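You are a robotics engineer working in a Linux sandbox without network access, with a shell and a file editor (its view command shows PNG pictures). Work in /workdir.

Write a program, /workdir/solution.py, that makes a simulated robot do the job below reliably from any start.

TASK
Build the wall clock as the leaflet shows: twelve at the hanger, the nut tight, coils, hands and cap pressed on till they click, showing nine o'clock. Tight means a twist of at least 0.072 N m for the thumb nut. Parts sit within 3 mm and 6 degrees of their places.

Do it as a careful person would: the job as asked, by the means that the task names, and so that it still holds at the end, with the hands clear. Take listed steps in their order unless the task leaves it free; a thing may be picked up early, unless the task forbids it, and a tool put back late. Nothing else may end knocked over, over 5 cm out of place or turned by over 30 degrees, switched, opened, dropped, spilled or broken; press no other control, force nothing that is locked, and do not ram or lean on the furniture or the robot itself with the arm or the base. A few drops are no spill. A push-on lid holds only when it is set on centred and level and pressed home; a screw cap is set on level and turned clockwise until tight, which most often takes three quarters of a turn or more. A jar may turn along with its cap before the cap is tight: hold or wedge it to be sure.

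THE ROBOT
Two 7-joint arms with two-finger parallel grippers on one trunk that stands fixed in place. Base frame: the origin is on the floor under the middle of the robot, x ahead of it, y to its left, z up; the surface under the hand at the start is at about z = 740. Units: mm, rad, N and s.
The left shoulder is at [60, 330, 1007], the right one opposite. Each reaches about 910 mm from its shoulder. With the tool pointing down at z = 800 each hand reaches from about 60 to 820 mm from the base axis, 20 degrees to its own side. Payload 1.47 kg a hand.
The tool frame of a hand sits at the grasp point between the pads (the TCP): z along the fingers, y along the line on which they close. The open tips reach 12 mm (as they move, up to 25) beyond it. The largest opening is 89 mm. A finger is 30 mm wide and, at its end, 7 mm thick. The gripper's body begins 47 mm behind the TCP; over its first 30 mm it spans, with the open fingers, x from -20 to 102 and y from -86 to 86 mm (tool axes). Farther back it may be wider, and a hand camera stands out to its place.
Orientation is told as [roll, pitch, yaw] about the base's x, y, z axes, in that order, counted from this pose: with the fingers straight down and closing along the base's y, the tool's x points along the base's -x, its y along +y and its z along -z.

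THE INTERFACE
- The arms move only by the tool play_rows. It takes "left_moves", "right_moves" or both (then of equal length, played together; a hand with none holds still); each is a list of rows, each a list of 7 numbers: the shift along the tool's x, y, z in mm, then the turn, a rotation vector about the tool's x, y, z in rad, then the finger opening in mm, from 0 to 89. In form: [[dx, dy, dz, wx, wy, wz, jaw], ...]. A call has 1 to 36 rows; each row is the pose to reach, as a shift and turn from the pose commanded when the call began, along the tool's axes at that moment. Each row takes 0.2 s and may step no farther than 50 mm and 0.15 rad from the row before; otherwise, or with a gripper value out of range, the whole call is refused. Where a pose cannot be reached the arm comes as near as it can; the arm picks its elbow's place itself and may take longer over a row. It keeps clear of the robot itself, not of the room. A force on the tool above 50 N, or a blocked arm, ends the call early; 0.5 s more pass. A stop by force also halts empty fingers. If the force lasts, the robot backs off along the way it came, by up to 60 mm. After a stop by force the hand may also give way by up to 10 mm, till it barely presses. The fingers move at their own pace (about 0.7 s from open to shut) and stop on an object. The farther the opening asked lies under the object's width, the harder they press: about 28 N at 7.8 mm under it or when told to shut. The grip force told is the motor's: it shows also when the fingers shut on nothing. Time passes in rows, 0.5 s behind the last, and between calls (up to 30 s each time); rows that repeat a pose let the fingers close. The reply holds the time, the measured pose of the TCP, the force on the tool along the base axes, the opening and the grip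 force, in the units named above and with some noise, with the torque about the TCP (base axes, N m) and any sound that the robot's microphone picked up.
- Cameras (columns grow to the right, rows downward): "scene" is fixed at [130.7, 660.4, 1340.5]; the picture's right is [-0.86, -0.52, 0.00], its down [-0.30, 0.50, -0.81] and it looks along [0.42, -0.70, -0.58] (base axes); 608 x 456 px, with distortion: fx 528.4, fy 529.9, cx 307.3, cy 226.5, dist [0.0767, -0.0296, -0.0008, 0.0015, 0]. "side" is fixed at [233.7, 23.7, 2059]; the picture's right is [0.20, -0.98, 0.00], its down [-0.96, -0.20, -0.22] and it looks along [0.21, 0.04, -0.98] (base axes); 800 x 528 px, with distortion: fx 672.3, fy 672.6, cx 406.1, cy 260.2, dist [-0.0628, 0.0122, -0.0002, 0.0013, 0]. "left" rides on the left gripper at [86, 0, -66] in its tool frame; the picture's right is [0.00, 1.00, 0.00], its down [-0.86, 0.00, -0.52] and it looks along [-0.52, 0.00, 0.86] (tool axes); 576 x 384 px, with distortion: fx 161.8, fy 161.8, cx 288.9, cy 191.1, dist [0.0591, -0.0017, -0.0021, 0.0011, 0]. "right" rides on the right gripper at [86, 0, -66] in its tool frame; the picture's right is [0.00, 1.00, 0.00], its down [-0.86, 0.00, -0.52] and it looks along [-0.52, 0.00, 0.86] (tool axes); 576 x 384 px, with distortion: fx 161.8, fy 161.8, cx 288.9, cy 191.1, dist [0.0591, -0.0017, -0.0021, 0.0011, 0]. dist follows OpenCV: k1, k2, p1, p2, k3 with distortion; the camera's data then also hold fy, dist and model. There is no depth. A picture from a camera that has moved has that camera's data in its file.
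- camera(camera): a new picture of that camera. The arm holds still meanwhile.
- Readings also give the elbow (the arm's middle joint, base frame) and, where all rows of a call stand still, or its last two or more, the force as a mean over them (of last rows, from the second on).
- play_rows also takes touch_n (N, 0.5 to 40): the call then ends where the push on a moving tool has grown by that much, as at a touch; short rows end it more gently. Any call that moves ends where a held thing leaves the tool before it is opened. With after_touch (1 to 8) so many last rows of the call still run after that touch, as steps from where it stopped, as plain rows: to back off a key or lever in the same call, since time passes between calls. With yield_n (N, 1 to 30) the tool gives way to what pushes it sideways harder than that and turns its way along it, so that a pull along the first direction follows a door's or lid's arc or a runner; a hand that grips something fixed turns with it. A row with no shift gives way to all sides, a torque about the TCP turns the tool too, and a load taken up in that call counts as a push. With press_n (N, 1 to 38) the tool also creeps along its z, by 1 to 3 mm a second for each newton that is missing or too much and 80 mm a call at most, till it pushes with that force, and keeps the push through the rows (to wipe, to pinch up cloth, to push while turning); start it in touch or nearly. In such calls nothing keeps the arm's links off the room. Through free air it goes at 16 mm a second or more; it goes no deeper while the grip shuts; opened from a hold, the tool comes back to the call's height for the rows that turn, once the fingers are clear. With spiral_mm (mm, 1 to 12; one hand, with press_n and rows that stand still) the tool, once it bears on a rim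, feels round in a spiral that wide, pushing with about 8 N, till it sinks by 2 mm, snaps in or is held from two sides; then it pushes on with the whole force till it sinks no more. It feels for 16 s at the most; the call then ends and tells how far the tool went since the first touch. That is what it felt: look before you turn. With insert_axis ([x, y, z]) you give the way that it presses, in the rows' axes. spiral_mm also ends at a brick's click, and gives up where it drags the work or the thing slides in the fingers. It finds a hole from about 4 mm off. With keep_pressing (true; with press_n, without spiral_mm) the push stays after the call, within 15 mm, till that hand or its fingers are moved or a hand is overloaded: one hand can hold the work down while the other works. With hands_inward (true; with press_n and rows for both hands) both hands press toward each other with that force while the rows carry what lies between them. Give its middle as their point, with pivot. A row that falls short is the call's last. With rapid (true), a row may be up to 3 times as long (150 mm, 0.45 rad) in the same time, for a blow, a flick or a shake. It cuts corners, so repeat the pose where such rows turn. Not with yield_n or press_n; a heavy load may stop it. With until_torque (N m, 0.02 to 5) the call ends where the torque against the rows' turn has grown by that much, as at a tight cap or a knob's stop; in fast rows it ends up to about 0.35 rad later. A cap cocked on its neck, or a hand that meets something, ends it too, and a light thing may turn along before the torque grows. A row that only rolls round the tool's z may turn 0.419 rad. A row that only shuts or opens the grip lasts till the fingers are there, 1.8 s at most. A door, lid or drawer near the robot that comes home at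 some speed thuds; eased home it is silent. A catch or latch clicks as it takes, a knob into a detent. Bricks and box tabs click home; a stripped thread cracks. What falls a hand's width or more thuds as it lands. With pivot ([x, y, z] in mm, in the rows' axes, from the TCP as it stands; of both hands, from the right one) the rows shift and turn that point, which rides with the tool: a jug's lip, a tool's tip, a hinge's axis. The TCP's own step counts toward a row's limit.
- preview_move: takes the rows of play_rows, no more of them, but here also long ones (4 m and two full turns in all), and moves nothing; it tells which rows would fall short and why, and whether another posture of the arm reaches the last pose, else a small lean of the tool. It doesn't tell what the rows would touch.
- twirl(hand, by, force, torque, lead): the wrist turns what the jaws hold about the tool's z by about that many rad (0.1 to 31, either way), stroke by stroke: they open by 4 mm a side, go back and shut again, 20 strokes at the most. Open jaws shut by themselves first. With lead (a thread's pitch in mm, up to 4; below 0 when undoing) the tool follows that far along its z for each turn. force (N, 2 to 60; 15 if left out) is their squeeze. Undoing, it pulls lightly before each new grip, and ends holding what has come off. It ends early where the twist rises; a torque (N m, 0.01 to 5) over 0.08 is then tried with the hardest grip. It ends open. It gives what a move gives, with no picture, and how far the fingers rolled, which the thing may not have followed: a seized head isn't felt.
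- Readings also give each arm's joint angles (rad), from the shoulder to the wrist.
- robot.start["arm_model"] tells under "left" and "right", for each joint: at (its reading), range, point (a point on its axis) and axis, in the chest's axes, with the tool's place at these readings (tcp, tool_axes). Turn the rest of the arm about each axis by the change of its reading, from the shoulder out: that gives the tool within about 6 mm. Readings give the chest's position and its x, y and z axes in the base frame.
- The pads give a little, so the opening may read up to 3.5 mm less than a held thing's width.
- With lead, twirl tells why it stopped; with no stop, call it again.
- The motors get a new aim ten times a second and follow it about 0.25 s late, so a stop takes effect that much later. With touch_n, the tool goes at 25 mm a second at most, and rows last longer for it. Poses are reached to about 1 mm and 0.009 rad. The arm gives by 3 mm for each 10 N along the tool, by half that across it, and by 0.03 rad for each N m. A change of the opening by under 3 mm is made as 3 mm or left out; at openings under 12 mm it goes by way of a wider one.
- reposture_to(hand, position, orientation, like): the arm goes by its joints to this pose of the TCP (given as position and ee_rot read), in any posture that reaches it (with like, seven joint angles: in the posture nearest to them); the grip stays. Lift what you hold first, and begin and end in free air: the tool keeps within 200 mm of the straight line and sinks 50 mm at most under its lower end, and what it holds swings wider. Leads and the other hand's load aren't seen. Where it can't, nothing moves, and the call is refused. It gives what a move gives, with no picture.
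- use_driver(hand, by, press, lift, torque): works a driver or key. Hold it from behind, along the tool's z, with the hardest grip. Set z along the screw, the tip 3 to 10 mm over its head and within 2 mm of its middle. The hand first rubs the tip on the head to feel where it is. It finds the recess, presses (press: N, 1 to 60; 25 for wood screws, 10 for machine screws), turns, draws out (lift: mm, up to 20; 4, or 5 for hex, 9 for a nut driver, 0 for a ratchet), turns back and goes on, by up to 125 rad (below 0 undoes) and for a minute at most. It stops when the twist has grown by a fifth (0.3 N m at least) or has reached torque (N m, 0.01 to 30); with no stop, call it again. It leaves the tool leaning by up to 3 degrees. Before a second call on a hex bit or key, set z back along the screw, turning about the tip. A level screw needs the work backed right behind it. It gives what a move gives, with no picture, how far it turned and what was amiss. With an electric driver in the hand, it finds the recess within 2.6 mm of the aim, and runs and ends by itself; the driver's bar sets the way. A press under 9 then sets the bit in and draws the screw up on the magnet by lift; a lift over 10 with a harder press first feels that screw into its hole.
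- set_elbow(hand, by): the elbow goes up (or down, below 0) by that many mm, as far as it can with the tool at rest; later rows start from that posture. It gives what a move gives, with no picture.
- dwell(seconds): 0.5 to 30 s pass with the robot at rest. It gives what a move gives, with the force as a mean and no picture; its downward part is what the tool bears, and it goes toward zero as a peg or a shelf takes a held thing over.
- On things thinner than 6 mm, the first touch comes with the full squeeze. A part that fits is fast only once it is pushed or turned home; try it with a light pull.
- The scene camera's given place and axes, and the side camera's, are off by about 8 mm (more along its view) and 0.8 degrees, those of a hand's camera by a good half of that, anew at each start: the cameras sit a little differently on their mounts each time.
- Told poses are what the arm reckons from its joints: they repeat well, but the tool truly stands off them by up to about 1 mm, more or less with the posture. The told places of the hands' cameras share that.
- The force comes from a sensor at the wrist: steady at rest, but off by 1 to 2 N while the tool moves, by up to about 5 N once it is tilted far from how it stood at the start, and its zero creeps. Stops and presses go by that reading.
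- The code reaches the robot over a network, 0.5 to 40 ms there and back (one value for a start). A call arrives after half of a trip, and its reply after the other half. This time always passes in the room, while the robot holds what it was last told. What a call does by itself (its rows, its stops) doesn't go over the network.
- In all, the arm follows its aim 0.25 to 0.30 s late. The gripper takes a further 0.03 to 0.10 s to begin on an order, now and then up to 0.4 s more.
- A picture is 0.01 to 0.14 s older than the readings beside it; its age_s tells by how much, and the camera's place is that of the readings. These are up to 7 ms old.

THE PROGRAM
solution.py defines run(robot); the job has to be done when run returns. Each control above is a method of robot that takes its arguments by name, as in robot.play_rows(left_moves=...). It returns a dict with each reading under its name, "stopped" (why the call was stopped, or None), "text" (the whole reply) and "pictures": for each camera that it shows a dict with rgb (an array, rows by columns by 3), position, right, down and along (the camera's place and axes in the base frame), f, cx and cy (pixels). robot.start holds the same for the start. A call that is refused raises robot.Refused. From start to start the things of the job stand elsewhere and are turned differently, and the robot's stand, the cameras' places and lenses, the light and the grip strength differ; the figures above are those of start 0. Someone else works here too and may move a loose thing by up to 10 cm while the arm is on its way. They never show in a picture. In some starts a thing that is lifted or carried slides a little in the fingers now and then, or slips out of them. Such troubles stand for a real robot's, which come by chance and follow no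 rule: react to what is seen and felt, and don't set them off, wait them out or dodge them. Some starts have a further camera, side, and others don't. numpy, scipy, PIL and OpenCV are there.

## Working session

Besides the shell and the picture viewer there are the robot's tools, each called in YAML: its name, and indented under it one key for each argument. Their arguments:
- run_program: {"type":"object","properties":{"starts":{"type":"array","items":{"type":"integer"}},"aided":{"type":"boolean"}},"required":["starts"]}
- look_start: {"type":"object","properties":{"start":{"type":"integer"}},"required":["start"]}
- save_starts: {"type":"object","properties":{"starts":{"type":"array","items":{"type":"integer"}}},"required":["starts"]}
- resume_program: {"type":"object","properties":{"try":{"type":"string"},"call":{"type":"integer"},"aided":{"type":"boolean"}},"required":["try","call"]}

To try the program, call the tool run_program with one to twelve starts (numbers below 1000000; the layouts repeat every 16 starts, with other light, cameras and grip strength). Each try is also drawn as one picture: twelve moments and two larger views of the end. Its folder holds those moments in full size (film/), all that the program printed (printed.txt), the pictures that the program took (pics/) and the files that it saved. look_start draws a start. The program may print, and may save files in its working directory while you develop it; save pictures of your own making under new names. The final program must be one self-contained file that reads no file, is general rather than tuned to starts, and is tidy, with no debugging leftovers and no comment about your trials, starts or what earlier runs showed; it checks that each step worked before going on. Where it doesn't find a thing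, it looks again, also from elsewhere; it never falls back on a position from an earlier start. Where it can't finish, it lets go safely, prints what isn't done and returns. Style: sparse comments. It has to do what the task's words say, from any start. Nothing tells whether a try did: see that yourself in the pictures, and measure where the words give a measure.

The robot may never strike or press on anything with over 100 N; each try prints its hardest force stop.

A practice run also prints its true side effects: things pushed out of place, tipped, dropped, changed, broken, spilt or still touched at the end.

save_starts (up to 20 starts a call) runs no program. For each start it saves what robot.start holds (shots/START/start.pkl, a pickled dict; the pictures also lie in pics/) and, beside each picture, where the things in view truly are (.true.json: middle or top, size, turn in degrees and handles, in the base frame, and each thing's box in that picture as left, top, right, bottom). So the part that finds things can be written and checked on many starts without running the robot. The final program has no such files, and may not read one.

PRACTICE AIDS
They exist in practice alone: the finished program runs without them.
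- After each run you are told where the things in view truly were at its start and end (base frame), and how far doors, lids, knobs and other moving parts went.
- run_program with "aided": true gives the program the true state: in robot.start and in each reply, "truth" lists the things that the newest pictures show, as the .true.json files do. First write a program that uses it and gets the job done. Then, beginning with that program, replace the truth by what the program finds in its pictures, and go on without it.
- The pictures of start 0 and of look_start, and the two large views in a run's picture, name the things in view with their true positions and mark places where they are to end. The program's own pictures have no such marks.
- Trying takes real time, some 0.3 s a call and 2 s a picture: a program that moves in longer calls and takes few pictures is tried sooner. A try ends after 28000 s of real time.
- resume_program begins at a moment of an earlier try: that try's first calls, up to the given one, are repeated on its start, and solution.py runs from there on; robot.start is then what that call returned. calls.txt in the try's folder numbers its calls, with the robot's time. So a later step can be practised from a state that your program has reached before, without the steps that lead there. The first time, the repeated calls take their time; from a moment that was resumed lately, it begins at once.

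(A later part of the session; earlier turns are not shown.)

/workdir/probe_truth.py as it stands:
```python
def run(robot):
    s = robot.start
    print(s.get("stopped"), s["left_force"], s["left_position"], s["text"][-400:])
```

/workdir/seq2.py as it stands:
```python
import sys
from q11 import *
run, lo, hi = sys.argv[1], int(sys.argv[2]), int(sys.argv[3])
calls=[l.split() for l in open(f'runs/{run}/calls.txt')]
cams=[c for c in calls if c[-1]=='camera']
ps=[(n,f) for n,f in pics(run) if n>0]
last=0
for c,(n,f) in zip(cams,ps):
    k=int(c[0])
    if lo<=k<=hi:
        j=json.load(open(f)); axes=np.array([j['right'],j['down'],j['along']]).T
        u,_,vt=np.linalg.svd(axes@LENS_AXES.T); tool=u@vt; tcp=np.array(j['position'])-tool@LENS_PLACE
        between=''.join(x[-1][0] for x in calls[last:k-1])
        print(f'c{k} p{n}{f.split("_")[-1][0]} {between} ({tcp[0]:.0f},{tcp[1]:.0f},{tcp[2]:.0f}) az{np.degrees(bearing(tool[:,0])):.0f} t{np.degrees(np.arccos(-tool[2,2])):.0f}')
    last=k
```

```bash
cd /workdir && awk 'NF>4' runs/085_start12028/calls.txt | head -5; python3 - <<'EOF'
import subprocess,re
out=subprocess.run('python3 seq2.py 085_start12028 1 600',shell=True,capture_output=True,text=True).stdout.split('\n')
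calls=[l.split() for l in open('runs/085_start12028/calls.txt')]
T={int(c[0]):float(c[1]) for c in calls}
for l in out:
    m=re.match(r'c(\d+) p\S+ (\w{4,})',l)
    if m:
        k=int(m[1]); n=len(m[2])
        if 't' not in m[2]: print(l, [round(T[i]-T[i-1],1) for i in range(k-n,k)] if k-n>1 else '')
EOF
```

```text
c12 p16r prprp (500,-347,830) az0 t0 [2.1, 1.4, 4.6, 1.6, 4.7]
c19 p24l pprp (501,472,830) az-0 t0 [1.5, 4.4, 1.4, 3.2]
c80 p102l pppppppp (401,183,826) az105 t0 [3.4, 1.6, 1.7, 7.0, 4.8, 1.4, 1.3, 5.3]
c93 p117l pppp (608,89,829) az17 t0 [3.4, 1.4, 1.7, 4.2]
c99 p125l ppppp (638,87,829) az127 t25 [0.9, 4.7, 1.4, 1.3, 5.5]
c120 p149l prpp (715,310,816) az-70 t0 [1.4, 1.6, 5.7, 2.8]
c127 p156l pppprp (635,160,852) az-20 t0 [2.8, 1.4, 1.5, 0.8, 1.4, 4.2]
c133 p163l ppppp (613,81,845) az111 t25 [0.9, 5.1, 1.3, 1.4, 6.2]
c162 p196l pppp (660,90,821) az-0 t0 [2.8, 1.4, 1.7, 4.4]
c171 p205l pppppppp (673,61,829) az99 t25 [0.9, 3.3, 1.7, 1.8, 1.7, 1.4, 1.4, 5.3]
c204 p241l pppp (608,142,821) az90 t1 [2.8, 1.6, 1.7, 7.8]
c221 p259l pppppppppppppprp (613,129,835) az102 t12 [0.8, 3.1, 1.3, 1.8, 1.7, 1.4, 1.4, 1.7, 3.0, 1.7, 1.8, 1.8, 0.9, 0.8, 1.5, 3.1]
c248 p289l pppp (557,90,821) az-180 t0 [2.9, 1.3, 1.8, 6.2]
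c263 p304l pppppppppppppp (566,101,835) az-146 t12 [0.9, 3.3, 1.7, 1.8, 1.8, 1.3, 1.4, 1.8, 2.9, 1.8, 1.7, 1.8, 0.9, 2.8]
c290 p333l pppp (608,39,822) az-90 t0 [2.9, 1.5, 1.8, 5.6]
c307 p351l pppppppppppppprp (644,20,831) az-164 t25 [0.9, 3.1, 1.7, 1.8, 1.8, 1.3, 1.4, 1.8, 2.9, 1.8, 1.7, 1.8, 0.9, 0.8, 1.4, 4.5]
c342 p389l pppppppprp (547,-114,803) az94 t25 [2.8, 1.4, 1.8, 3.9, 4.8, 1.4, 1.3, 4.4, 1.3, 6.6]
c357 p404l pppp (609,89,844) az-30 t0 [2.8, 1.4, 1.8, 4.1]
c411 p464l prprp (642,-92,802) az-103 t0 [4.3, 1.5, 6.8, 1.4, 8.0]
c417 p470l ppppp (609,89,843) az90 t0 [2.9, 1.4, 1.7, 6.2, 2.6]
c426 p480l pppppppp (611,61,843) az96 t25 [0.9, 5.7, 1.8, 1.7, 1.8, 1.4, 1.3, 3.0]
c441 p495r prpp (767,-162,804) az-123 t25 [6.5, 1.4, 8.0, 0.9]
c465 p520l ppppppppprpprp (560,-80,788) az96 t0 [2.9, 1.6, 1.7, 5.6, 5.2, 4.5, 1.4, 1.4, 1.0, 1.7, 5.0, 1.9, 2.1, 6.8]
c481 p537l pppp (608,90,844) az-0 t0 [2.9, 1.3, 1.8, 3.9]
c490 p546l pppppppp (611,61,845) az96 t25 [0.9, 4.5, 1.7, 1.8, 1.8, 1.3, 1.4, 4.6]
c559 p618l pppppppp (554,-148,802) az-0 t0 [9.3, 0.7, 5.2, 0.9, 1.2, 6.7, 1.3, 3.7]
c567 p626l ppppppp (608,90,844) az-31 t0 [2.9, 1.3, 1.7, 1.4, 1.6, 1.8, 4.4]
c577 p636l ppppppppp (630,107,844) az-143 t25 [0.9, 1.3, 3.3, 1.8, 1.7, 1.8, 1.4, 1.3, 5.2]
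```

View /workdir/v/m85.png

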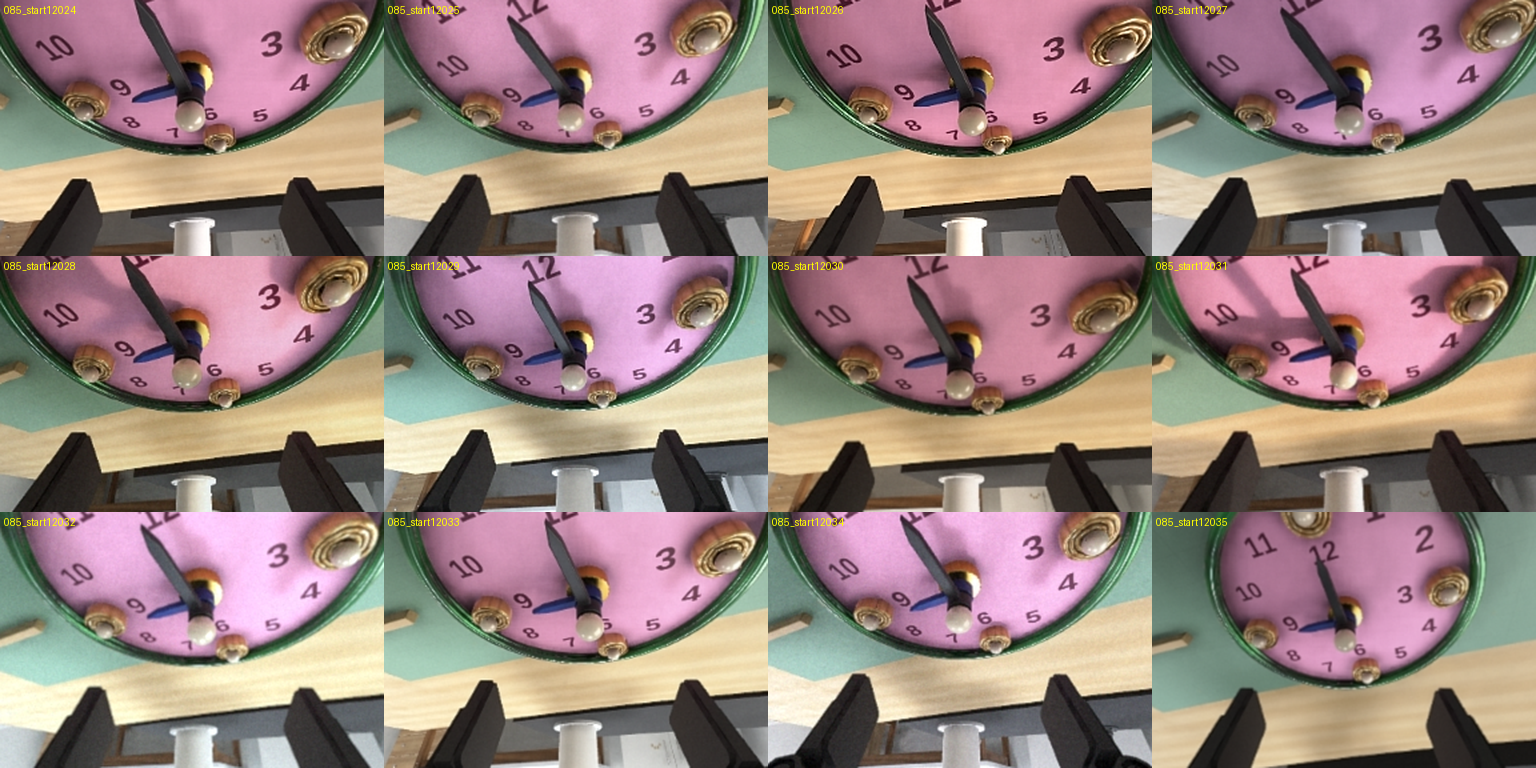

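```bash
cd /workdir && cp probe_truth.py solution.py
```

```text
(no output)
```

resume_program:
  try: "085_start12028"
  call: 207

```text
start 12028: the program ran to its end; ended at 466 s after 0 calls; force stops 1, the hardest at 50 N; side effects: ck dial is still touched; ck coil2 is still touched; picture: runs/086_start12028/film.png
truly, at the start (base frame, mm): clock movement middle [775.0, 119.0, 776.0], turned -2.0 degrees; pink clock face middle [643.0, 285.0, 768.0], turned -140.0 degrees; hour coil middle [509.0, -17.0, 760.0], turned -67.0 degrees; hour coil middle [504.0, -93.0, 760.0], turned -172.0 degrees; hour coil middle [574.0, -15.0, 760.0], turned -100.0 degrees; hour coil middle [593.0, -95.0, 760.0], turned -90.0 degrees; thumb nut middle [576.0, -183.0, 756.0], turned -27.0 degrees; hour hand middle [638.0, -103.0, 755.0], turned 77.0 degrees; minute hand middle [752.0, -169.0, 755.0], turned -6.0 degrees; pearl cap middle [554.0, -148.0, 758.0], turned 115.0 degrees; clock case middle [621.0, 90.0, 769.0], turned -90.0 degrees; green work board middle [643.0, 90.0, 757.0], turned -90.0 degrees
truly, at the end (base frame, mm): clock movement middle [600.0, 90.0, 784.0], turned -90.0 degrees; pink clock face middle [607.0, 91.0, 782.0], turned -90.0 degrees; hour coil middle [667.0, 91.0, 788.0], turned -23.0 degrees; hour coil middle [607.0, 151.0, 790.0], turned -13.0 degrees; hour coil middle [574.0, -15.0, 760.0], turned -100.0 degrees; hour coil middle [593.0, -95.0, 760.0], turned -90.0 degrees; thumb nut middle [576.0, -183.0, 756.0], turned -27.0 degrees; hour hand middle [638.0, -103.0, 755.0], turned 77.0 degrees; minute hand middle [752.0, -169.0, 755.0], turned -6.0 degrees; pearl cap middle [554.0, -148.0, 758.0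], turned 115.0 degrees; clock case middle [620.0, 91.0, 769.0], turned -90.0 degrees; green work board middle [643.0, 90.0, 757.0], turned -90.0 degrees; clock leaflet middle [928.0, 95.0, 873.0], turned -90.0 degrees
stopped in row 4 (left hand): the force on the tool passed its limit at 50 N (the readings are from after the stop); the commanded pose is now the measured one [0.2, 0.0, 1.5] [606.4, 142.6, 804.8] 3]
right_elbow: [-92.0, -330.0, 1263.0]
left joints allow a turn about the tool's z of: [5.585, -1.745]
chest position: [0.1, -0.2, 1006.8]
chest axes: [[1.0, 0.0, 0.0], [0.0, 1.0, 0.0], [0.0, 0.0, 1.0]]
stops so far: 1, the hardest at 50 N
stopped in row 4 (left hand): the force on the tool passed its limit at 50 N (the readings are from after the stop); the commanded pose is now the measured one
```

```bash
cd /workdir && cp bak_final/solution_083.py solution.py && python3 -m py_compile solution.py && md5sum solution.py runs/083_start12000/solution.py runs/085_start12035/solution.py && echo "tries with retries: $(grep -l 'Once more' runs/08[345]_*/printed.txt | wc -l)"; echo "with slip/slide: $(grep -lE 'slipped|has slid' runs/08[345]_*/printed.txt | wc -l)"; cat runs/08[345]_*/printed.txt | sort | uniq -c | sort -rn
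```

```text
10b1be16dd0fb5d6971588868cd88830  solution.py
10b1be16dd0fb5d6971588868cd88830  runs/083_start12000/solution.py
10b1be16dd0fb5d6971588868cd88830  runs/085_start12035/solution.py
tries with retries: 15
with slip/slide: 12
     36 The clock is built.
      3 Once more, as the nut slipped in the fingers
      3 Once more, as the nut slides over the thread, so it is upside down
      3 Once more, as the hour hand has slid in the fingers
      3 Once more, as the grip missed the minute hand
      3 Once more, as the coil slipped in the fingers
      3 Once more, as the coil has slid in the fingers
      2 Once more, as the minute hand slipped in the fingers
      1 Once more, as the minute hand has slid in the fingers
      1 Once more, as the face slipped in the fingers
      1 Once more, as the cap isn't felt where it was seen
```

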